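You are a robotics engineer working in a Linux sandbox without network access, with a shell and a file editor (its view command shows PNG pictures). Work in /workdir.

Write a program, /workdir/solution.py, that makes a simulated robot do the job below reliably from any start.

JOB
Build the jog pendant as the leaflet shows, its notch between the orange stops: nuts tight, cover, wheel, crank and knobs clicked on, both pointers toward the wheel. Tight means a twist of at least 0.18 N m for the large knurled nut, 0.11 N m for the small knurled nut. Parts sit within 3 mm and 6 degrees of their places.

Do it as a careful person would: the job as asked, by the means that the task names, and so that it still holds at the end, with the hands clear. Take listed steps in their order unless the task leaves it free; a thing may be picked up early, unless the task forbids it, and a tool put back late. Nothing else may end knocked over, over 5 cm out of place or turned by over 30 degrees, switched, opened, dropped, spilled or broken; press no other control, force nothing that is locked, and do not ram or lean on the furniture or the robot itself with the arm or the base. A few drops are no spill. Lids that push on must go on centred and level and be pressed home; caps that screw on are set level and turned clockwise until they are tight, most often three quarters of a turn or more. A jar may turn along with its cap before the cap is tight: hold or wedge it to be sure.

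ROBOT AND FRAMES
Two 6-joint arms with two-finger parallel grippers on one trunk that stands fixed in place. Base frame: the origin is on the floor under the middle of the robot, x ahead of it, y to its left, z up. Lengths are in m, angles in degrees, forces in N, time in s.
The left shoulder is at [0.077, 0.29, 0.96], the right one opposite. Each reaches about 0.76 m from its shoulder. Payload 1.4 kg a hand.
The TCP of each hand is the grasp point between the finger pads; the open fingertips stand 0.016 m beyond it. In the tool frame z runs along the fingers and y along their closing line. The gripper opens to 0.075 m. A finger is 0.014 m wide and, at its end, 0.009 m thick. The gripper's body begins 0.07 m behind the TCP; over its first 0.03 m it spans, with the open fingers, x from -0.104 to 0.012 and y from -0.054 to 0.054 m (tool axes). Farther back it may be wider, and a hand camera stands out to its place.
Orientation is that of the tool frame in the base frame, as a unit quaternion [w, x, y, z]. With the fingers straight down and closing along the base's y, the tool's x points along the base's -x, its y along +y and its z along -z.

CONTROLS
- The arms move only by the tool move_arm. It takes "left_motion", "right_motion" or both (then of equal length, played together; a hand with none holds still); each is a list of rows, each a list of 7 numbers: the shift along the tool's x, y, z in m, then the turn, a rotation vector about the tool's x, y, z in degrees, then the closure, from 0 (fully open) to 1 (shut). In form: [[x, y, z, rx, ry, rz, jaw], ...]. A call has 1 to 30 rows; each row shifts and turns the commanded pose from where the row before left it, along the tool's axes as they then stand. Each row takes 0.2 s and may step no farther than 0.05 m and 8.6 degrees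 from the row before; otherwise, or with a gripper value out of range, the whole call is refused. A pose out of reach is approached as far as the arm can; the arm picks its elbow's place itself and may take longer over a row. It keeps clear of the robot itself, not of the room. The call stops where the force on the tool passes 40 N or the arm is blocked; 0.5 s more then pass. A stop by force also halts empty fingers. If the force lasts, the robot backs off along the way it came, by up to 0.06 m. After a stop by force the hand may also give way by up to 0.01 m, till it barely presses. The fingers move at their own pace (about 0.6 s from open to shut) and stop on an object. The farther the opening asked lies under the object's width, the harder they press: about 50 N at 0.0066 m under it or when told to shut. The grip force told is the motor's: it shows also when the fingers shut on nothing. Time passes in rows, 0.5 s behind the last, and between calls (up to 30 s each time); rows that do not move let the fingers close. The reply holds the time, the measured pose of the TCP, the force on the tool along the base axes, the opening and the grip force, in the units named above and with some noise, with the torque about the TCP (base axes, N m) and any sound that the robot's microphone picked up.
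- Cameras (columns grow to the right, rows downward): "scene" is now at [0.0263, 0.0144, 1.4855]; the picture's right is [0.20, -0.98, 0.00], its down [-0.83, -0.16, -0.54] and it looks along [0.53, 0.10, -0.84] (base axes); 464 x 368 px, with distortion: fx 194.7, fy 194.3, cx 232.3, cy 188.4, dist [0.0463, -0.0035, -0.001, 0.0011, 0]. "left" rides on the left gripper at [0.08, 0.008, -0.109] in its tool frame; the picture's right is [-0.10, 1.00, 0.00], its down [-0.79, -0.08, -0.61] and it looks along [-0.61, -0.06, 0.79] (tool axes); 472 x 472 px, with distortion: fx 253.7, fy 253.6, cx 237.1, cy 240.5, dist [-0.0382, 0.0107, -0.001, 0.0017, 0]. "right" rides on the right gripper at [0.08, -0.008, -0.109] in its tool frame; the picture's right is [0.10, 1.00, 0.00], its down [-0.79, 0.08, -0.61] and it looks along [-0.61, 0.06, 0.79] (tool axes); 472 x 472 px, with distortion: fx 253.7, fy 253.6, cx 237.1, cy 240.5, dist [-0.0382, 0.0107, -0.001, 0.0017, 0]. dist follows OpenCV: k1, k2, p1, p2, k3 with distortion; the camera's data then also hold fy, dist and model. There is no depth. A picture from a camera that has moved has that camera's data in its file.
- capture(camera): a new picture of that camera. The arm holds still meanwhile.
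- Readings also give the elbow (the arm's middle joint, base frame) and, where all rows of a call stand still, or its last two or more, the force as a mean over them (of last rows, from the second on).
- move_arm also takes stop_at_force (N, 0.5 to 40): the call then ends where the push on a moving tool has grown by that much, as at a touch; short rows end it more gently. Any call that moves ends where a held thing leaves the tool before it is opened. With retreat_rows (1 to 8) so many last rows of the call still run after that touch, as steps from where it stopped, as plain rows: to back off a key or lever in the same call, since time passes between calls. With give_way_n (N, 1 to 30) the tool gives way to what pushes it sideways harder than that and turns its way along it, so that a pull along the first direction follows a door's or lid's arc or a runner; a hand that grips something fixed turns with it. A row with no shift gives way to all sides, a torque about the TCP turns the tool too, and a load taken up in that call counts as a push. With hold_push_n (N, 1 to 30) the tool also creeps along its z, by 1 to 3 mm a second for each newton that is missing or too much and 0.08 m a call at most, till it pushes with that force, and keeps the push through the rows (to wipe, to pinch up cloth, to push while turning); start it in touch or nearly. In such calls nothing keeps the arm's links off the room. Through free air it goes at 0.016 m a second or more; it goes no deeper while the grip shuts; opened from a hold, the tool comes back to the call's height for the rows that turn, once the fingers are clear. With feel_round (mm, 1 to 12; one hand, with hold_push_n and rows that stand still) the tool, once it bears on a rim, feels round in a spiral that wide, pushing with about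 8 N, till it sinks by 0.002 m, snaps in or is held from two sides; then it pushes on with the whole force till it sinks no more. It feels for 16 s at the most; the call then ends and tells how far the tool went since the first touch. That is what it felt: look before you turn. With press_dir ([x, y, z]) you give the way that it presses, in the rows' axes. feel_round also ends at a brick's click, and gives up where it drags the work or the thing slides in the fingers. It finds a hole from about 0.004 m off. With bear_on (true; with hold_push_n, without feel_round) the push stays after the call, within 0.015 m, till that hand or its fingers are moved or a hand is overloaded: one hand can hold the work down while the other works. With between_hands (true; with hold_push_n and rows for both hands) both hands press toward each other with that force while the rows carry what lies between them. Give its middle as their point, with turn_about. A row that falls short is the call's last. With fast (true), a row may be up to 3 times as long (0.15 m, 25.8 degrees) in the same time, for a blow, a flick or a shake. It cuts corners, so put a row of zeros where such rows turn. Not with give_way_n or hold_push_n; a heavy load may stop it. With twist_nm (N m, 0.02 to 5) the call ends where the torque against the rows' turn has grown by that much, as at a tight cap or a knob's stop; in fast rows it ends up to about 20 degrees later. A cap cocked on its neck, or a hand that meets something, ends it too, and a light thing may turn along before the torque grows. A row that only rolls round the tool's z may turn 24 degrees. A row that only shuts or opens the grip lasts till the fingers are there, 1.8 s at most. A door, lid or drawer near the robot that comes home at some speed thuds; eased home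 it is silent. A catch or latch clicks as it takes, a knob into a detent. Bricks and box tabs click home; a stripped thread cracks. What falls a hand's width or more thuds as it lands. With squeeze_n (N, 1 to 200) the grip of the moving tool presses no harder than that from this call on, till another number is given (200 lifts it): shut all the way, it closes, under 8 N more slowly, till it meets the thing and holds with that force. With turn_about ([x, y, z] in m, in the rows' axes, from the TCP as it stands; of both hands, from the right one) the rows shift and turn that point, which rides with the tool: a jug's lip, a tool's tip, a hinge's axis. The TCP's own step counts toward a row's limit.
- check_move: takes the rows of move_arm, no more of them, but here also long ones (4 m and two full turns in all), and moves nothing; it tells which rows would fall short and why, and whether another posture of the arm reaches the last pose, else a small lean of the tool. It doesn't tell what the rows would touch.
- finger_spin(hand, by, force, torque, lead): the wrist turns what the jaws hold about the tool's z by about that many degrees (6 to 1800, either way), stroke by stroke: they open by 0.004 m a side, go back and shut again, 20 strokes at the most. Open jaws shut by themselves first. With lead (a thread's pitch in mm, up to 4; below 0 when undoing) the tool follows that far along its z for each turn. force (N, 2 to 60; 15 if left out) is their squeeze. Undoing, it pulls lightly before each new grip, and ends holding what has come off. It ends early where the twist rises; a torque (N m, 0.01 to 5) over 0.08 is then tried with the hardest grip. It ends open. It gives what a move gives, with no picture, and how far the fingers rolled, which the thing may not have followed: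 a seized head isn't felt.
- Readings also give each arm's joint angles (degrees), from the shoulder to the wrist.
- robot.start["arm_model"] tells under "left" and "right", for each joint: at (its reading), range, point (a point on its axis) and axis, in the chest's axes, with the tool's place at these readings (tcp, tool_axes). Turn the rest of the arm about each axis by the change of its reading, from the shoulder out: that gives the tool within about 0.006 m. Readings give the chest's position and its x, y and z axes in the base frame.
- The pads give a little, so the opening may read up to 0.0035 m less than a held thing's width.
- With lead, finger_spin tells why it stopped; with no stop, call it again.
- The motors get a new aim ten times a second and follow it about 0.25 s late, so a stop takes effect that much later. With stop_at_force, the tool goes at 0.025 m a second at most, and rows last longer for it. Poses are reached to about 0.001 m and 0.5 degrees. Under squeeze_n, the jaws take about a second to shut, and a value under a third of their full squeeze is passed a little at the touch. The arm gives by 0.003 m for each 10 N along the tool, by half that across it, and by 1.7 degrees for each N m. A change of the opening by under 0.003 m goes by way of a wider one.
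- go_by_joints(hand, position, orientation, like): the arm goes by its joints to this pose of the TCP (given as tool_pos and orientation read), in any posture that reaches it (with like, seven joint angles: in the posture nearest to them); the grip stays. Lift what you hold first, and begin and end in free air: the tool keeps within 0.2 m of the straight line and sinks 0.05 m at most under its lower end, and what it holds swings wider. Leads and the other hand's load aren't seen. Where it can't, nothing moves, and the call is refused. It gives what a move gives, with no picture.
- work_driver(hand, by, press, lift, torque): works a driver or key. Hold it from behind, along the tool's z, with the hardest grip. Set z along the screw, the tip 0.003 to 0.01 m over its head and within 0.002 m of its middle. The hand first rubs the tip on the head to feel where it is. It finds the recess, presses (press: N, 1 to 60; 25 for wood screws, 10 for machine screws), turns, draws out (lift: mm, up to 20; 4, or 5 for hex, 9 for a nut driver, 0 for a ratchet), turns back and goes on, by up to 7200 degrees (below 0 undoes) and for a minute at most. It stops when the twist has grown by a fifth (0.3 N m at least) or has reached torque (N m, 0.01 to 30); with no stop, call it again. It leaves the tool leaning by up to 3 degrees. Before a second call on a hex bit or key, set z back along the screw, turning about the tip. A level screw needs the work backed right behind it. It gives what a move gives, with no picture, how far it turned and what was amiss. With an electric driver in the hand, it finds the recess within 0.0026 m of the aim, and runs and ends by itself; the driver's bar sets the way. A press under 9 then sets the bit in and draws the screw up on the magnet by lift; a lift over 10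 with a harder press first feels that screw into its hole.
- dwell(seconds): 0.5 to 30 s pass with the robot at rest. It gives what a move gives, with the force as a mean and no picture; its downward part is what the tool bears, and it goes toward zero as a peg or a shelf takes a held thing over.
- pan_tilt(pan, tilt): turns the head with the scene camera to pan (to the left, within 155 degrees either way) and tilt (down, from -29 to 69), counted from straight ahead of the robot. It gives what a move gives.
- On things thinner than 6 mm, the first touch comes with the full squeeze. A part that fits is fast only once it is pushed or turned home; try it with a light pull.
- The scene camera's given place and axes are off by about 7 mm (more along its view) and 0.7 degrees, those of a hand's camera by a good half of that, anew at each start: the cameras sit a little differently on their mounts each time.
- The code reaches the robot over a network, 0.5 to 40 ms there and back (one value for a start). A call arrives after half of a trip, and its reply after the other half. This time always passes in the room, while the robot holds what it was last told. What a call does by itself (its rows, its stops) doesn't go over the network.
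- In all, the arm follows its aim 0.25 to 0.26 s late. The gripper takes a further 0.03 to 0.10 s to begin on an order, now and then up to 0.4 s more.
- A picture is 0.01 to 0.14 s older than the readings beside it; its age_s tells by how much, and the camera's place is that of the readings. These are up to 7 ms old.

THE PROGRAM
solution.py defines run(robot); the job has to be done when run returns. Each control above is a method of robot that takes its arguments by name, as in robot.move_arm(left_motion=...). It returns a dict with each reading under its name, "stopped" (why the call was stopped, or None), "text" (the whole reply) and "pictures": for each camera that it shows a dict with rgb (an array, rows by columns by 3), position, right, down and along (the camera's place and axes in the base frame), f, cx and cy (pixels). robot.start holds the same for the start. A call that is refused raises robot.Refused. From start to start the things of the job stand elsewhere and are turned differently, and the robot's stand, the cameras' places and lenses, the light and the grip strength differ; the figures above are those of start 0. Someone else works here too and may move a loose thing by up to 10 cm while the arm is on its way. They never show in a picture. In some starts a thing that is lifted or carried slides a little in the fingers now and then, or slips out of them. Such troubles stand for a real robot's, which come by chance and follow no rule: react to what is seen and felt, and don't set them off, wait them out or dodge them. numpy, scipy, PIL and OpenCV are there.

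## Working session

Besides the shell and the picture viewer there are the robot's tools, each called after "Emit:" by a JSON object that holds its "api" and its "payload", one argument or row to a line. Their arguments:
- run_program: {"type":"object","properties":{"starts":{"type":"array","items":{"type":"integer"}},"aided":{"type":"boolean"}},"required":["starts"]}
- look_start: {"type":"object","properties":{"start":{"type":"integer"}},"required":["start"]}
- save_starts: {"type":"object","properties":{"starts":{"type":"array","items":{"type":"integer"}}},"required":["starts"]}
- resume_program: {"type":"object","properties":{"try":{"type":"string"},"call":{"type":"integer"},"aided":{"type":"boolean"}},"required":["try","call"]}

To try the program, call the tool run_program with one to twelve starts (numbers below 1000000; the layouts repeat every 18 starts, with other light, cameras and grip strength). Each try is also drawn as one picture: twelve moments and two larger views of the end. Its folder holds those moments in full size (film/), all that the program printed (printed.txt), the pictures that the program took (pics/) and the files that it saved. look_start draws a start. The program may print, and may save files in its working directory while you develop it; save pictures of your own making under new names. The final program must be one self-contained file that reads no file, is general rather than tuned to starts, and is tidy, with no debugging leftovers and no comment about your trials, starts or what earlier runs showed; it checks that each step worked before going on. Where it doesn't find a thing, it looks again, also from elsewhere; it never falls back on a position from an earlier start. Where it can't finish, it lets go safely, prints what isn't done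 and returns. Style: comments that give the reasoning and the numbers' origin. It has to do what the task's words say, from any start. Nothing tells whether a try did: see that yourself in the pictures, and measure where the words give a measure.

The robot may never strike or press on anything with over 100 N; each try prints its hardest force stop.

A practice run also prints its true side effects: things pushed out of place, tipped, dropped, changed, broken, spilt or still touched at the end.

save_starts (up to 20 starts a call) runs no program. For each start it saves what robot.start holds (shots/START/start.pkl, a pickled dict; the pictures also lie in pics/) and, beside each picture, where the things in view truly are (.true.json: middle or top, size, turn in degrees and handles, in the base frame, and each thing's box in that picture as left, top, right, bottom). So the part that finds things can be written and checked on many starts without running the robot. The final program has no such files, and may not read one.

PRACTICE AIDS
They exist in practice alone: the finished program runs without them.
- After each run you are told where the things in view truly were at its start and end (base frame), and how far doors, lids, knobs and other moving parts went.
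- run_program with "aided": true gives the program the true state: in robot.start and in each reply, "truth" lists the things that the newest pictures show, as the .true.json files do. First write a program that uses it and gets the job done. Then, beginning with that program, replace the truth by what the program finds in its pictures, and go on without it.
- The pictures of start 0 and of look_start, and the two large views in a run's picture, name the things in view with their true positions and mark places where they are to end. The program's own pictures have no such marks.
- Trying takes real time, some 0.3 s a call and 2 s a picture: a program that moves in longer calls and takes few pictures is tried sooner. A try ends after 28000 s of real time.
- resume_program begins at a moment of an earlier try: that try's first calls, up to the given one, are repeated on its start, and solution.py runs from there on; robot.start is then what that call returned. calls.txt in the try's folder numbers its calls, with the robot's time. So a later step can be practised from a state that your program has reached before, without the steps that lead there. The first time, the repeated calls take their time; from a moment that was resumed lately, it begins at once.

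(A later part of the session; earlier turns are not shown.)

View /workdir/v/a.png

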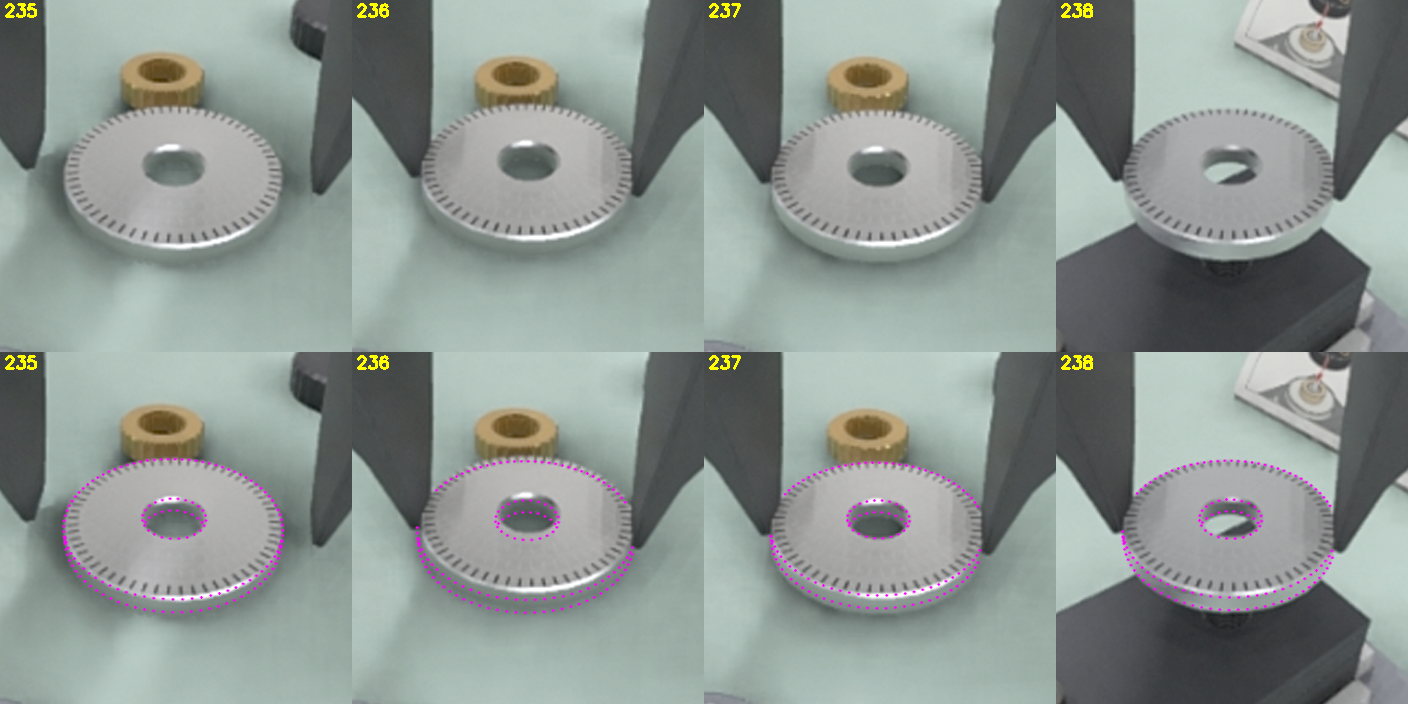

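```bash
cd /workdir && wc -l src/*.py && cat src/e_arm.py
```

```text
    99 src/a_geom.py
   131 src/b_shape.py
   242 src/c_parts.py
   231 src/d_view.py
   336 src/df_find.py
   342 src/e_arm.py
   246 src/f_bench.py
   116 src/g_plan.py
   634 src/h_job.py
    71 src/z_dev.py
  2448 total
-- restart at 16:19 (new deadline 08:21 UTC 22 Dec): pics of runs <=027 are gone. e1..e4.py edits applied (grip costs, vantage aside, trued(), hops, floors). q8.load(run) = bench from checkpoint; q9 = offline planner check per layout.


# ---------------------------------------------------------------------------
# The arms.
# ---------------------------------------------------------------------------

DOWN = np.diag([-1.0, 1.0, -1.0])     # fingers straight down, closing along the base's y
FULL_OPENING = 75.0
TIP = 17.3      # the fingertips touch 1.3 mm beyond the 16 mm of their outline


class Trouble(Exception):
    """A step cannot be done the way it was tried."""


class Bump(Trouble):
    """The arm met something in what was taken for free air."""


def hand_pose(p, yaw=0.0, lean=0.0):
    """A tool pose with the fingers down, turned by yaw, their tips leaning away from the camera."""
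    return pose(p, rot(Z * yaw) @ rot(-Y * lean) @ DOWN)


def finger_shape(side):
    """One finger (inner face at y = 0) in the tool's frame, with the edges of its outline."""
    def mirrored(*points):
        return [(x, side * y, z) for x, y, z in points]
    s = Shape()
    inner = mirrored((5.4, 0.1, 16), (-5.4, 0.1, 16), (-16.95, 0, 3), (-42.3, 1.7, -25))
    outer = mirrored((5.4, 0.1, 16), (5.4, 2.85, 16), (5.7, 7.55, -11.3), (5.85, 21.5, -45))
    for chain in (inner, outer):
        for a, b in zip(chain, chain[1:]):
            s.line(a, b)
    s.solid(inner[:3] + outer[1:3] + mirrored((-5.4, 2.85, 16), (5.7, 0, -11.3), (-30, 0.5, -11.3), (-30, 7.5, -11.3)))
    s.solid(mirrored(*[(x, y, z) for z, back, thick in ((-11.3, -30, 7.55), (-70, -83, 32))
                       for x in (5.9, back) for y in (0.5, thick)]))
    return s


FINGERS = {side: finger_shape(side) for side in (-1, 1)}
PALM = Shape()
PALM.box(-104, 13, -75, 75, -140, -58, edges=False)


def fingers_at(opening):
    return [(FINGERS[side], pose(Y * side * opening / 2)) for side in FINGERS]


@functools.lru_cache(maxsize=None)
def finger_points(opening):
    """Points on the fingers, close together near the tips."""
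    points = []
    # To the touch a finger is bulkier than it looks: a stack of blocks, each given by its end, back and thickness.
    for end, back, thick in ((TIP, -7, 9), (5, -34, 11), (-11, -62, 20), (-40, -90, 30)):
        xs, ys = (np.linspace(a, b, int((b - a) / (5.5 - end / 7) + 1.5)) for a, b in ((back, 7), (0, thick)))
        for (x, y), side in itertools.product(itertools.product(xs, ys), (-1, 1)):
            rim = x in xs[[0, -1]] and y in ys[[0, -1]]
            points += [(x, side * (opening / 2 + y), end - up) for up in ((0, 4, 8) if rim else (0,))]
    return np.array(points)


WRIST = vec(-45, 0, -166)     # where the last two joints' axes meet, by the arm's model
BODY = np.vstack([grid(np.linspace(-104, 12, 11), np.linspace(-54, 54, 10), [-70]),
                  grid((-104, -60), (-65, 0, 65), (-100, -130))])
# What has to stay off the walls besides the fingers: the gripper's body, the camera and the wrist.
BULK = np.vstack([BODY, grid((35, 60, 80, 100), (-35, 0, 35), (-100, -135)),
                  [WRIST + (x, y, z) for x, y in ((60, 0), (-60, 0), (0, 60), (0, -60)) for z in (0, -75)]])
# What may meet things on the bench besides the fingers. The camera's housing is not told, so it is taken large.
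UNDERSIDE = np.vstack([BODY, grid(np.linspace(20, 108, 9), np.linspace(-40, 40, 8), [-93]),
                       grid([108], np.linspace(-40, 40, 8), (-105, -117, -129, -141))])


def hand_points(opening):
    return np.vstack([UNDERSIDE, finger_points(round(opening))])


class Link:
    """The robot, with its newest readings."""

    def __init__(self, robot):
        self.robot, self.state = robot, dict(robot.start)
        self.clicks = 0     # how many parts are clicked on, by the sounds so far

    def call(self, name, **arguments):
        try:
            reply = getattr(self.robot, name)(**arguments)
        except self.robot.Refused as refusal:
            raise Trouble(f"{name} was refused: {refusal}") from None
        self.state.update(reply)
        heard = str(reply.get("heard"))
        self.clicks += heard.count("snap") - heard.count("pop")
        return reply


def told_camera(picture):
    return pose(1000 * vec(*picture["position"]),
                Rotation.from_matrix(np.array([picture[k] for k in ("right", "down", "along")]).T).as_matrix())


class Arm:
    """One arm, commanded in true poses of the cradle's frame.

    The readings are off by several degrees, which is modelled as an offset for each joint and a shift
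    of the arm's foot. Both are fitted to pictures that show the cradle.
    """

    JOINTS = [0, 1, 3, 4, 5, 6]       # the third of the seven readings is a dummy
    # The first joint and the foot also take up the error in the first guess of the cradle's pose.
    ERROR_SPREAD = vec(5, 1, 1, 4, 4, 5, 40, 40, 30)
    PLAY = vec(0.15, 0.1, 0.12, 0.3, 0.3, 0.3, 0.5, 0.5, 0.5)     # what no such model explains

    def __init__(self, link, side):
        self.link, self.side = link, side
        model, chest = link.state["arm_model"][side], 1000 * vec(*link.state["chest position"])
        self.zero, self.range = (np.array(model[k], float)[self.JOINTS] for k in ("at", "range"))
        self.pivots = 1000 * np.array(model["point"])[self.JOINTS] + chest
        self.axes = unit(np.array(model["axis"], float)[self.JOINTS])
        self.home = pose(1000 * vec(*model["tcp"]) + chest,
                         Rotation.from_matrix(np.array(model["tool_axes"]).T).as_matrix())
        self.mount = inv(self.home) @ told_camera(link.state["pictures"][side])
        self.base = pose()            # the robot's frame in the cradle's
        self.drift = pose()           # what the newest picture adds to the model, good near where it was taken
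        self.errors, self.doubt, self.sightings = np.zeros(9), np.diag(self.ERROR_SPREAD ** 2), []
        self.command = self.joints()  # the joint angles of the pose last asked for, from which rows count
        self.span = FULL_OPENING      # the opening last asked for
        self.held, self.hold = None, None     # the thing in the fingers, and its pose in the tool's frame
        self.width = None             # the width it was gripped at; None once it has slipped out

    def read(self, name):
        return self.link.state[f"{self.side}_{name}"]

    def joints(self):
        return np.array(self.read("joint angles"), float)[self.JOINTS]

    def opening(self):
        return 1000 * self.read("opening")

    @property
    def shoulder(self):
        return apply(self.base, self.pivots[0] + self.errors[6:])

    def bearing(self, point):
        """The yaw of the line from the shoulder to the point."""
        return np.degrees(np.arctan2(*(point - self.shoulder)[1::-1]))

    def chain(self, q):
        """The tool's pose at these joint angles, with the joints' axes and pivots, in the robot's frame."""
        T, axes, pivots = np.eye(4), [], []
        for axis, pivot, angle in zip(self.axes, self.pivots, q - self.zero):
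            axes.append(T[:3, :3] @ axis)
            pivots.append(T[:3, :3] @ pivot + T[:3, 3])
            R = rot(axis * angle)
            T = T @ pose(pivot - R @ pivot, R)
        return T @ self.home, np.array(axes), np.array(pivots)

    def model(self, q):
        """The modelled tool pose, and how each error would move what rides with it at the cradle's origin."""
        T, axes, pivots = self.chain(q + self.errors[:6])
        foot = self.base @ pose(self.errors[6:])
        axes, pivots = axes @ foot[:3, :3].T, apply(foot, pivots)
        return foot @ T, np.block([[np.radians(cross(pivots, axes)).T, foot[:3, :3]], [axes.T, np.zeros((3, 3))]])

    def tool(self):
        return self.drift @ self.model(self.joints())[0]

    def solve(self, T, margin=3.0, leeway=0.0):
        """The joint readings that put the tool truly at T (but for leeway in its roll), or None if out of reach."""
        low, high = self.range[:, 0] + margin, self.range[:, 1] - margin
        # A nearly straight elbow sags and answers badly; one bent by 150 degrees brings the hand against the body.
        low[2], high[2] = low[2] + 17 + margin, 143 - margin
        goal, weights = inv(self.drift @ self.base @ pose(self.errors[6:])) @ T, vec(1, 1, 1, 5, 5, 5)
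        out = goal[:3, 3] - 150 * goal[:3, 2] - self.pivots[0]
        q, last = vec(self.axes[0, 2] * np.degrees(np.arctan2(out[1], out[0])), 45, 70, 50, 90, 0), np.inf
        for k in range(30):
            now, axes, pivots = self.chain(q + self.errors[:6])
            miss = gap(goal, now) * weights
            size = np.linalg.norm(miss)
            if size < 0.02:
                roll = wrap(q[5])
                q[5] = np.clip(roll, low[5], high[5])
                return q if abs(roll - q[5]) <= leeway else None
            if k > 8 and size > 0.9 * last:
                break
            J = np.vstack([np.radians(cross(axes, now[:3, 3] - pivots)).T, axes.T]) * weights[:, None]
            step, last = np.linalg.solve(J.T @ J + 0.01 * np.eye(6), J.T @ miss), size
            q = q + step * min(1.0, 45 / np.abs(step).max())
            q[:5] = np.clip(q[:5], low[:5], high[:5])
        return None

    def uncertainty(self):
        """The covariance of the pose in which the cradle will appear to the camera."""
        J = self.model(self.joints())[1]
        return J @ (self.doubt + np.diag((2 * self.PLAY) ** 2)) @ J.T

    def learn(self, cradle, information):
        """Refit the errors with one more sighting: the cradle's pose in the tool's frame."""
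        self.sightings.append((self.joints(), cradle, np.linalg.inv(information / 4 + spread(*[50] * 6))))
        for _ in range(3):
            H = np.diag(1 / self.ERROR_SPREAD ** 2)
            g = -H @ self.errors
            for q, seen, covariance in self.sightings:
                T, J = self.model(q)
                miss, W = gap(pose(), T @ seen), np.linalg.inv(covariance + J * self.PLAY ** 2 @ J.T)
                if len(self.sightings) > 4:
                    W /= 1 + miss @ W @ miss / 30
                H, g = H + J.T @ W @ J, g + J.T @ W @ miss
            self.errors = self.errors + np.linalg.solve(H, g)
        self.doubt = np.linalg.inv(H)

    def view(self):
        picture = self.link.call("capture", camera=self.side)["pictures"][self.side]
        parts = fingers_at(self.opening()) + [(PALM, pose())]
        return View(picture, self.tool() @ self.mount, [(shape, inv(self.mount) @ T) for shape, T in parts])

    def measure_mount(self):
        """Correct the camera's place on the gripper, which is told to only 4 mm, by the fingers' outlines."""
        information = spread(6, 6, 6, 0.25, 0.25, 0.25)
        for span in (FULL_OPENING, 45, 20):
            self.jaws(span)
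            view, tool, fingers = self.view(), self.tool(), fingers_at(span)
            nearer = unit(view.eye - tool[:3, 3])
            starts = best_matches([view], fingers, [shifted(tool, nearer * d) for d in range(-18, 19, 3)], 14,
                                  gripper=False, axes=view.cam)
            fit = max((fit_edges([view], fingers, T, information, reach=6, mean=tool, gripper=False) for T in starts[:4]),
                      key=lambda fit: fit.support)
            if fit.support > 0.5:
                self.mount, information = inv(fit.T) @ view.cam, information + fit.information / 4
            dbg("mount", self.side, self.mount[:3, 3], fit.support, quiet=True)
        self.jaws(FULL_OPENING)

    def row(self, step=None):
        step = pose() if step is None else step
        return [float(v) for v in (*step[:3, 3] / 1000, *rotvec(step[:3, :3]), 1 - self.span / FULL_OPENING)]

    def send(self, rows, **options):
        """Play the rows; returns why the arm stopped early, or None."""
        for k in range(0, len(rows), 30):
            reply = self.link.call("move_arm", **{f"{self.side}_motion": rows[k:k + 30]}, **options)
            if reply["stopped"]:
                self.command = self.joints()
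                self.width = None if "left the tool" in reply["stopped"] else self.width
                return reply["stopped"]
            if "out of reach" in reply["text"]:
                self.settle()
                return "out of reach"
            if "leant on" in reply["text"] and not options:
                return "it leant on something"
        return None

    def settle(self):
        """Command the pose that is read, so that it is known again what the rows count from."""
        with contextlib.suppress(Trouble):      # if that is refused, the last command stands
            joints = self.joints()
            self.link.call("go_by_joints", hand=self.side, position=list(self.read("tool_pos")),
                           orientation=list(self.read("orientation")), like=list(self.read("joint angles")))
            self.command = joints

    def rows_between(self, start, target, pace):
        """Rows from one set of joint angles to another: straight, turning the way the joints allow, easing in and out."""
        turns = [self.chain(start + t * (target - start))[0] for t in np.linspace(0, 1, 7)]
        a, b = turns[0][:3, 3], turns[-1][:3, 3]
        turn = 6 * max(np.linalg.norm(gap(u, v)[3:]) for u, v in zip(turns, turns[1:]))
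        count = int(max(np.linalg.norm(b - a) / pace, turn / min(8.0, pace / 2.5)) - 0.2) + 1
        speeds = np.ones(count) if pace < 4 else np.r_[0.3, 0.7, np.ones(count - 1), 0.6, 0.3, 0.1]
        path = []
        for t in np.r_[0, np.cumsum(speeds) / speeds.sum()]:
            T, p = self.chain(start + t * (target - start))[0], a + t * (b - a)
            # The fingers stand 45 mm off the wrist's axis, so a turn on the spot can take the wrist out of reach.
            straight, by_joints = ((point - self.pivots[0]) * (1, 1, 0) for point in (p, T[:3, 3]))
            excess = max(0.0, np.linalg.norm(straight) - np.linalg.norm(by_joints)) * (turn > 10)
            path.append(pose(p - excess * unit(straight), T[:3, :3]))
        return [self.row(inv(u) @ v) for u, v in zip(path, path[1:])]

    def within_reach(self, goal, most=120):
        """The pose, drawn toward the middle of the arm's reach as far as needed, with its joint angles."""
        inward = (self.shoulder - goal[:3, 3]) * (1, 1, 0)
        inward = unit(inward) * np.sign(np.linalg.norm(inward) - 350)
        for pull in np.arange(0, np.sqrt(most), 0.7) ** 2:
            q = self.solve(shifted(goal, inward * pull), margin=0.5, leeway=8)
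            if q is not None:
                return shifted(goal, inward * pull), q
        raise Trouble(f"the {self.side} arm cannot reach {np.round(goal[:3, 3])}")

    def aimed(self):
        """Where the tool would come to rest in free air under the present command."""
        return self.drift @ self.model(self.command)[0]

    def follow(self, poses, pace, **options):
        """Play rows through the true poses."""
        rows = []
        for goal in poses:
            target = self.within_reach(goal, 12)[1]
            rows += self.rows_between(self.command, target, pace)
            self.command = target
        stopped = self.send(rows, **options)
        if stopped:
            raise (Trouble if "left the tool" in stopped else Bump)(f"the {self.side} arm was stopped: {stopped}")

    def trace(self, poses, **options):
        """Rows through the true poses without easing; returns why the arm stopped early, or None."""
        rows = []
        for goal in poses:
            target = self.within_reach(goal, 12)[1]
            a, b = self.chain(self.command)[0], self.chain(target)[0]
            step = gap(b, a)
            count = int(np.linalg.norm(step[3:]) / (25 if options.get("fast") else 8.55)) + 1
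            path = [nudged(a, step * k / count) for k in range(count + 1)]
            rows += [self.row(inv(u) @ v) for u, v in zip(path, path[1:])]
            self.command = target
        return self.send(rows, **options)

    def move(self, goal, pace=35.0):
        """Move through free air. Friction leaves the arm a millimetre or two off; more than that is mended."""
        for _ in range(3):
            self.follow([goal], pace)
            off = np.linalg.norm(gap(self.tool(), self.aimed())[:3])
            self.command = self.command + (0.3 if off < 6 else 1.0) * (self.joints() - self.command)
            if off < 6:
                return

    def creep(self, *steps, about=None, pace=2.5):
        """Shift (and turn) the command slowly, step by step: only then does the arm keep to within a millimetre of it."""
        poses, about = [self.aimed()], pose() if about is None else about
        for step in steps:
            poses.append(nudged(poses[-1] @ about, np.r_[step, np.zeros(6 - len(step))]) @ inv(about))
        self.follow(poses[1:], pace)

    def push(self):
        """The force with which the hand bears down, good to 1.5 N."""
        return self.read("contact_force")[2]

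    def twist(self):
        """The torque with which the wrist turns clockwise; friction alone accounts for up to 0.1 N m."""
        return self.read("wrist_torque")[2]

    def grips(self):
        return self.span == 0 and self.width is not None and self.opening() > self.width / 2 - 1.5

    def jaws(self, span, **options):
        self.span = float(np.clip(span, 0, FULL_OPENING))
        return self.send([self.row()], **options)
```

```bash
cd /workdir && cat src/c_parts.py && cat src/a_geom.py
```

```text
# ---------------------------------------------------------------------------
# The things on the bench. Each has its origin under its middle and x toward the pendant's wheel end.
# The sizes were measured from close-up pictures, to about 0.2 mm; edges are drawn where their bevels
# make them appear.
# ---------------------------------------------------------------------------

SWITCH_XS, ENCODER_X = (-44.0, -10.0), 46.0     # the three axes, from the shell's middle
BOARD_X, BOARD_TOP = 6.1, 1.6
POINTER = np.array([(-1.3, 2.25, 15.8), (8.2, 0, 15.8), (-1.3, -2.25, 15.8)])      # on top of a knob


def cradle_shape():
    def section(inner):
        return [(inner, 13.8), (inner + 7.85, 13.8), (inner + 7.85, 23), (inner + 1.7, 23), (inner, 19.8)]
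    s = Shape()
    s.box(-94.8, 94.8, -49.95, 49.95, 3, 13.8)
    for sx, sy in itertools.product((-1, 1), repeat=2):
        s.prism(*[[(sx * x, sy * y, z) for x, z in section(78.7)] for y in (14.1, 28)])
        s.prism(*[[(sx * x, sy * y, z) for y, z in section(29.65)] for x in (50, 74)])
    s.paint("orange", (-69, -62, -55), (-34, 34), [22])
    s.paint("orange", [-83], (-23, -19, 19, 23), [22])
    s.paint("metal", range(-88, 89, 22), (-44, -10, 10, 44), [14])
    return s


def shell_shape():
    s = Shape()
    s.box(-78, 78, -29.05, 29.05, 0.45, 3, edges=False)
    s.rect(-78, 78, -29.05, 29.05, 0.45)
    s.box(75.4, 78, -29.05, 29.05, 0.45, 17.55, edges=False)
    s.box(-78, -75.4, -29.05, 29.05, 0.45, 7.55, edges=False)
    for side in (-1, 1):
        s.box(-78, 78, side * 26.35, side * 29.05, 0.45, 17.55, edges=False)
        s.box(-78, -75.4, side * 6.6, side * 29.05, 0.45, 17.55, edges=False)
        for x in (-78, 78):
            s.line((x, side * 29.05, 0.45), (x, side * 29.05, 17.55))
    for x, y in ((78, 29.05), (75.4, 26.35)):
        half = [(x, y, 17.55), (-x, y, 17.55), (-x, 6.6, 17.55), (-x, 6.6, 7.55)]
        s.loop(half + [(a, -b, c) for a, b, c in half[::-1]])
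    for x in (-54, -30, 3, 66):
        for edge in (x - 2.75, x + 2.75):
            s.line((edge, -26.35, 7), (edge, 26.35, 7))
    for x, y in ((3, 19), (-30, -19)):
        s.cone((x, y, 7), 4.4, 2.17, rims=(True, False))
        s.cone((x, y, 11.4), 3, 2.17, 1, rims=(False, True))
    s.paint("black", range(-66, 67, 22), (-12, 0, 12), [7])
    s.paint("black", range(-75, 76, 15), (-26, 26), [15])
    return s


def board_shape():
    s, top = Shape(), BOARD_TOP
    rim, wall = top + 4.7, top + 3.3        # the seats' rims slope inward
    s.box(-66.25, 66.25, -24.7, 24.7, 0, top, edges=False)
    s.rect(-66.25, 66.25, -24.7, 24.7, top - 0.2)
    s.box(2.45, 13.35, -12.1, 12.1, top, 16.9)
    for x in vec(*SWITCH_XS) - BOARD_X:
        for half, z in ((12.8, rim), (12.8, top), (10.4, wall), (10.4, top)):
            s.rect(x - half, x + half, -half, half, z)
        for side in (-1, 1):
            s.box(x - 12.7, x + 12.7, side * 10.55, side * 12.7, top, wall, edges=False)
            s.box(x + side * 10.55, x + side * 12.7, -12.7, 12.7, top, wall, edges=False)
    x = ENCODER_X - BOARD_X
    for radius, z in ((21.3, rim), (21.3, top), (18.7, wall), (18.7, top)):
        s.circle(vec(x, 0, z), radius)
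    for angle in range(0, 360, 45):
        s.solid([rot(Z * a) @ (r, 0, z) + x * X
                 for a in (angle, angle + 45) for r in (20.2, 21.7) for z in (top, wall)])
    for x, y in itertools.product(-59.3 + 7.52 * vec(0, 1, 2, 5, 6), (-18.6, 18.6)):      # solder pads
        s.rect(x - 1, x + 1, y - 2.2, y + 2.2, top + 0.2)
    s.paint("green", (-62, -41, -28, -8, 8, 18, 61), (-21.5, 21.5), [top])
    s.paint("green", (32, 40, 48), (-8, 8), [top])
    s.paint("pale", (5.5, 10.5), (-8, 0, 8), [17])
    return s


def add_spindle(s, bottom, radius, shoulder):
    """A threaded bushing with a chamfered shoulder, and the 6 mm shaft that stands 10 mm out of it."""
    s.cone((0, 0, bottom), shoulder - 1.5 - bottom, radius, rims=(True, False))
    s.cone((0, 0, shoulder - 1.5), 1.5, radius, radius - 0.9, rims=(False, True))
    s.cone((0, 0, shoulder), 9.3, 3, rims=(False, False))
    s.cone((0, 0, shoulder + 9.3), 0.8, 3, 1.7, rims=(False, True))


def switch_shape():
    s = Shape()
    s.box(-9.8, 9.8, -9.8, 9.8, 0.4, 17.6)
    add_spindle(s, 17.6, 4.9, 29.7)
    s.paint("navy", (-7.5, 7.5), (-7.5, 7.5), [17.6])
    s.paint_round("navy", (9.8, 5), (9.8, 12), count=4)
    return s


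def encoder_shape():
    s = Shape()
    s.cone((0, 0, 0.6), 17.2, 17.8)
    add_spindle(s, 17.8, 7, 36.1)
    s.paint_round("mirror", (11, 17.8), (15, 17.8))
    return s


def gland_shape():
    s = Shape()
    s.box(-5.9, 5.9, -9.4, 9.4, 0.3, 12.8)
    s.box(5.9, 10.5, -5.8, 5.8, 2, 11.9)
    s.box(10.5, 13.7, -9.4, 9.4, 0.3, 12.3)
    s.cone((-5.9, 0, 6.6), 16.2, 5.7, 4.15, axis=-X)
    s.paint("slate", (-3.5, 3.5, 11.5), (-6.5, 0, 6.5), [12.8])
    s.paint("slate", (-10, -14, -18), [0], [11.8])
    return s


def cover_shape():
    s = Shape()
    s.box(-78, 78, -29.05, 29.05, 0.3, 12.7)
    for x, radius in zip((*SWITCH_XS, ENCODER_X), (5.3, 5.3, 7.3)):
        s.circle(vec(x, 0, 12.7), radius)
    s.paint("black", (-72, -58, -27, 8, 26, 58, 72), (-23, -10, 10, 23), [12.7])
    return s


def washer_shape(radius, hole, bottom, height, colour):
    s = Shape()
    s.tube((0, 0, bottom), height - bottom, hole, radius)
    s.paint_round(colour, *[(hole + share * (radius - hole), height) for share in (0.35, 0.65)])
    return s


def wheel_shape():
    s = Shape()
    s.cone((0, 0, 0.3), 11.55, 22.95, rims=(True, False))
    s.cone((0, 0, 11.85), 1.85, 22.95, 21.65)
    for radius in (4.8, 2.6):
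        s.circle(vec(0, -15, 13.7), radius)
    s.paint("black", (-16, -9, 9, 16), (-8, 0, 8), [13.7])
    s.paint_round("brass", (3.7, 13.7), centre=(0, -15), count=8)
    return s


def knob_shape():
    s = Shape()
    s.cone((0, 0, 0.2), 14.1, 9.65)
    s.cone((0, 0, 14.3), 1.5, 9.65, 8.05, rims=(False, True))
    for _ in range(3):      # drawn thrice: it alone tells where the knob points
        s.loop(POINTER)
    s.paint("blue", (-3.5, 0, 3.5), (-5.5, 5.5), [15.8])
    s.paint("blue", [-5.5], (-2, 2), [15.8])
    s.paint("pale", (-0.5, 1, 2.5), [0], [15.8])
    return s


def crank_shape():
    s = Shape()
    s.cone((0, 0, 0), 7.4, 2.2, rims=(False, False))
    s.cone((0, 0, 7.4), 17.1, 5.3, 6, rims=(True, False))
    s.cone((0, 0, 24.5), 1.8, 6, 4.2)
    s.paint_round("red", (5.5, 12), (5.9, 20), (2.5, 26.9), count=8)
    return s


def rest_shape():
    s = Shape()
    s.box(-60, 60, -33, 33, 0, 3)
    for x in (-47.7, 47.7):
        s.box(x - 3.8, x + 3.8, -33, 33, 3, 15.6)
    s.paint("grey", range(-30, 31, 15), (-27, -9, 9, 27), [3])
    s.paint("grey", (-47.7, 47.7), (-27, -9, 9, 27), [15.6])
    return s


def peg_shape():
    s = Shape()
    for bottom, top, radius in ((0, 3.5, 20), (3.5, 11.5, 12.8), (11.5, 16.3, 6.25)):
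        s.cone((0, 0, bottom), top - bottom, radius)
    s.paint_round("grey", (17, 3.5), (10, 11.5), (3, 16.3), count=8)
    return s


def block_shape():
    s = Shape()
    s.box(-19.9, 19.9, -19.9, 19.9, 0.3, 13.8)
    s.circle(vec(0, 0, 13.8), 3)
    s.paint("grey", (-16, -6, 6, 16), (-16, -6, 6, 16), [13.8])
    return s


class Kind:
    """A kind of thing.

    turn: the smallest turn about z after which it looks the same (0 if round).
    grips: each the place of the fingertips, the width between them, the yaws of the tool that suit, and a cost.
    """

    def __init__(self, name, shape, turn, grips=(), count=1):
        self.name, self.shape, self.turn, self.grips, self.count = name, shape, turn, grips, count
        shape.round = turn == 0
        shape.corners[shape.corners[:, 2] < 1.2, 2] = 0     # below the bevels
        self.height = shape.corners[:, 2].max()
        self.radius = np.linalg.norm(shape.corners[:, :2], axis=1).max()
        self.middle = Z * self.height / 2
        self.envelope = ConvexHull(shape.corners).equations
        self.skin = np.vstack([shape.points[::2], shape.corners[ConvexHull(shape.corners).vertices]])
        self.stances, self.may_lean = [pose()], False


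ACROSS, ALONG, ALL_ROUND = (0, 180), (90, 270), range(0, 360, 15)
ROUGH = 6       # the cost of a grip that only serves to get a thing out of a corner


def rim_grips(width):
    """A thin round thing is best taken with the fingertips at its very bottom."""
    return [((0, 0, 0.3), width, ALL_ROUND, 0), ((0, 0, 2), width, ALL_ROUND, 3)]


CRADLE = Kind("cradle", cradle_shape(), 360)
SHELL = Kind("back shell", shell_shape(), 360,
             [((x, 0, 5), 57.7, ACROSS, abs(x) / 40) for x in (0, -22, 22)]
             + [((20, y, 8.5), 2.7, ACROSS, ROUGH) for y in (-27.7, 27.7)])    # by one wall
BOARD = Kind("circuit board", board_shape(), 360, [((7.9, 0, 6), 23.8, ACROSS, 0), ((7.9, 0, 9), 10.8, ALONG, 0.5)])
SWITCH = Kind("rotary switch", switch_shape(), 90,
              [((0, 0, 8), 19.8, ACROSS + ALONG, 0), ((0, 0, 20), 9.8, ALL_ROUND, ROUGH)], count=2)
ENCODER = Kind("encoder", encoder_shape(), 0, [((0, 0, 10.5), 35, ALL_ROUND, 0)])
GLAND = Kind("cable gland", gland_shape(), 360,
             [((-2, 0, 6), 18.8, ACROSS, 0), ((-4.2, 0, 1.5), 35.8, ALONG, ROUGH),
              ((-2, 0, 5), 33, (25, 40, 140, 155, 205, 220, 320, 335), ROUGH + 2)])     # askew, by its corners
COVER = Kind("front cover", cover_shape(), 360, [((x, 0, 2), 57.8, ACROSS, abs(x) / 40) for x in (0, -22, 22)])
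RING = Kind("scale ring", washer_shape(26.95, 7.9, 1.1, 5, "metal"), 0, rim_grips(54.8))
SMALL_NUT = Kind("small nut", washer_shape(11.2, 5.55, 0.2, 7.65, "metal"), 0, rim_grips(22.3), count=2)
LARGE_NUT = Kind("large nut", washer_shape(12.9, 7.35, 0.9, 7.8, "brass"), 0, rim_grips(25.1))
WHEEL = Kind("hand wheel", wheel_shape(), 360, rim_grips(45.6))
KNOB = Kind("knob", knob_shape(), 360, [((0, 0, 3), 19.8, ALL_ROUND, 0)], count=2)
CRANK = Kind("crank", crank_shape(), 0, [((0, 0, 13), 12, ALL_ROUND, 0)])
REST = Kind("board rest", rest_shape(), 180)
PEG = Kind("ring peg", peg_shape(), 0)
BLOCK = Kind("crank block", block_shape(), 90)
LOOSE_KINDS = [SHELL, BOARD, SWITCH, ENCODER, GLAND, COVER, RING, SMALL_NUT, LARGE_NUT, WHEEL, KNOB, CRANK,
               REST, PEG, BLOCK]
BOARD.may_lean = RING.may_lean = LARGE_NUT.may_lean = True
BOARD.stances.append(pose(Z * 12))
RING.stances.append(pose(Z * 12))
CRANK.stances.append(pose((-13, 0, 4.8), rot(Y * 86.5)))
import contextlib
import dataclasses
import functools
import itertools

import cv2
import numpy as np
from scipy.optimize import least_squares
from scipy.spatial import ConvexHull, cKDTree
from scipy.spatial.transform import Rotation
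from scipy.special import ndtr

cv2.setNumThreads(1)

# ---------------------------------------------------------------------------
# Poses. Lengths are in mm and angles in degrees; a pose is a 4 x 4 matrix.
# ---------------------------------------------------------------------------

X, Y, Z = np.eye(3)


def vec(*values):
    return np.array(values, float)


def grid(xs, ys, zs):
    return np.array(list(itertools.product(xs, ys, zs)), float)


def unit(v):
    return v / np.linalg.norm(v, axis=-1, keepdims=True)


def cross(a, b):
    return a[..., [1, 2, 0]] * b[..., [2, 0, 1]] - a[..., [2, 0, 1]] * b[..., [1, 2, 0]]


def rot(rotvec):
    return cv2.Rodrigues(np.radians(np.asarray(rotvec, float)))[0]


def rotvec(R):
    if np.trace(R) < -0.9:      # near half a turn, where the short formula loses the axis
        return Rotation.from_matrix(R).as_rotvec(degrees=True)
    axis = vec(R[2, 1] - R[1, 2], R[0, 2] - R[2, 0], R[1, 0] - R[0, 1])
    sine = np.linalg.norm(axis) + 1e-15
    return axis / sine * np.degrees(np.arctan2(sine, np.trace(R) - 1))


def pose(p=(0, 0, 0), R=None, yaw=0.0):
    T = np.eye(4)
    T[:3, :3] = rot(Z * yaw) if R is None else R
    T[:3, 3] = p
    return T


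def inv(T):
    return pose(-T[:3, :3].T @ T[:3, 3], T[:3, :3].T)


def apply(T, points):
    return np.asarray(points, float) @ T[:3, :3].T + T[:3, 3]


def nudged(T, d):
    """T shifted by d[:3] and turned about its own origin by d[3:]."""
    return pose(T[:3, 3] + d[:3], rot(d[3:]) @ T[:3, :3])


def gap(A, B):
    """The nudge that takes B to A."""
    return np.r_[A[:3, 3] - B[:3, 3], rotvec(A[:3, :3] @ B[:3, :3].T)]


def shifted(T, d):
    return pose(T[:3, 3] + d, T[:3, :3])


def wrap(angle, period=360.0):
    return (angle + period / 2) % period - period / 2


def yaw_of(T):
    return np.degrees(np.arctan2(T[1, 0], T[0, 0]))


def angle_between(a, b):
    return np.degrees(np.arctan2(np.linalg.norm(cross(a, b)), np.dot(a, b)))


def tilt_of(T):
    return angle_between(T[:3, 2], Z)


def swing(a, b):
    """The shortest rotation that takes direction a to b."""
    axis = cross(a, b)
    return rot(axis / (np.linalg.norm(axis) + 1e-12) * angle_between(a, b))
```

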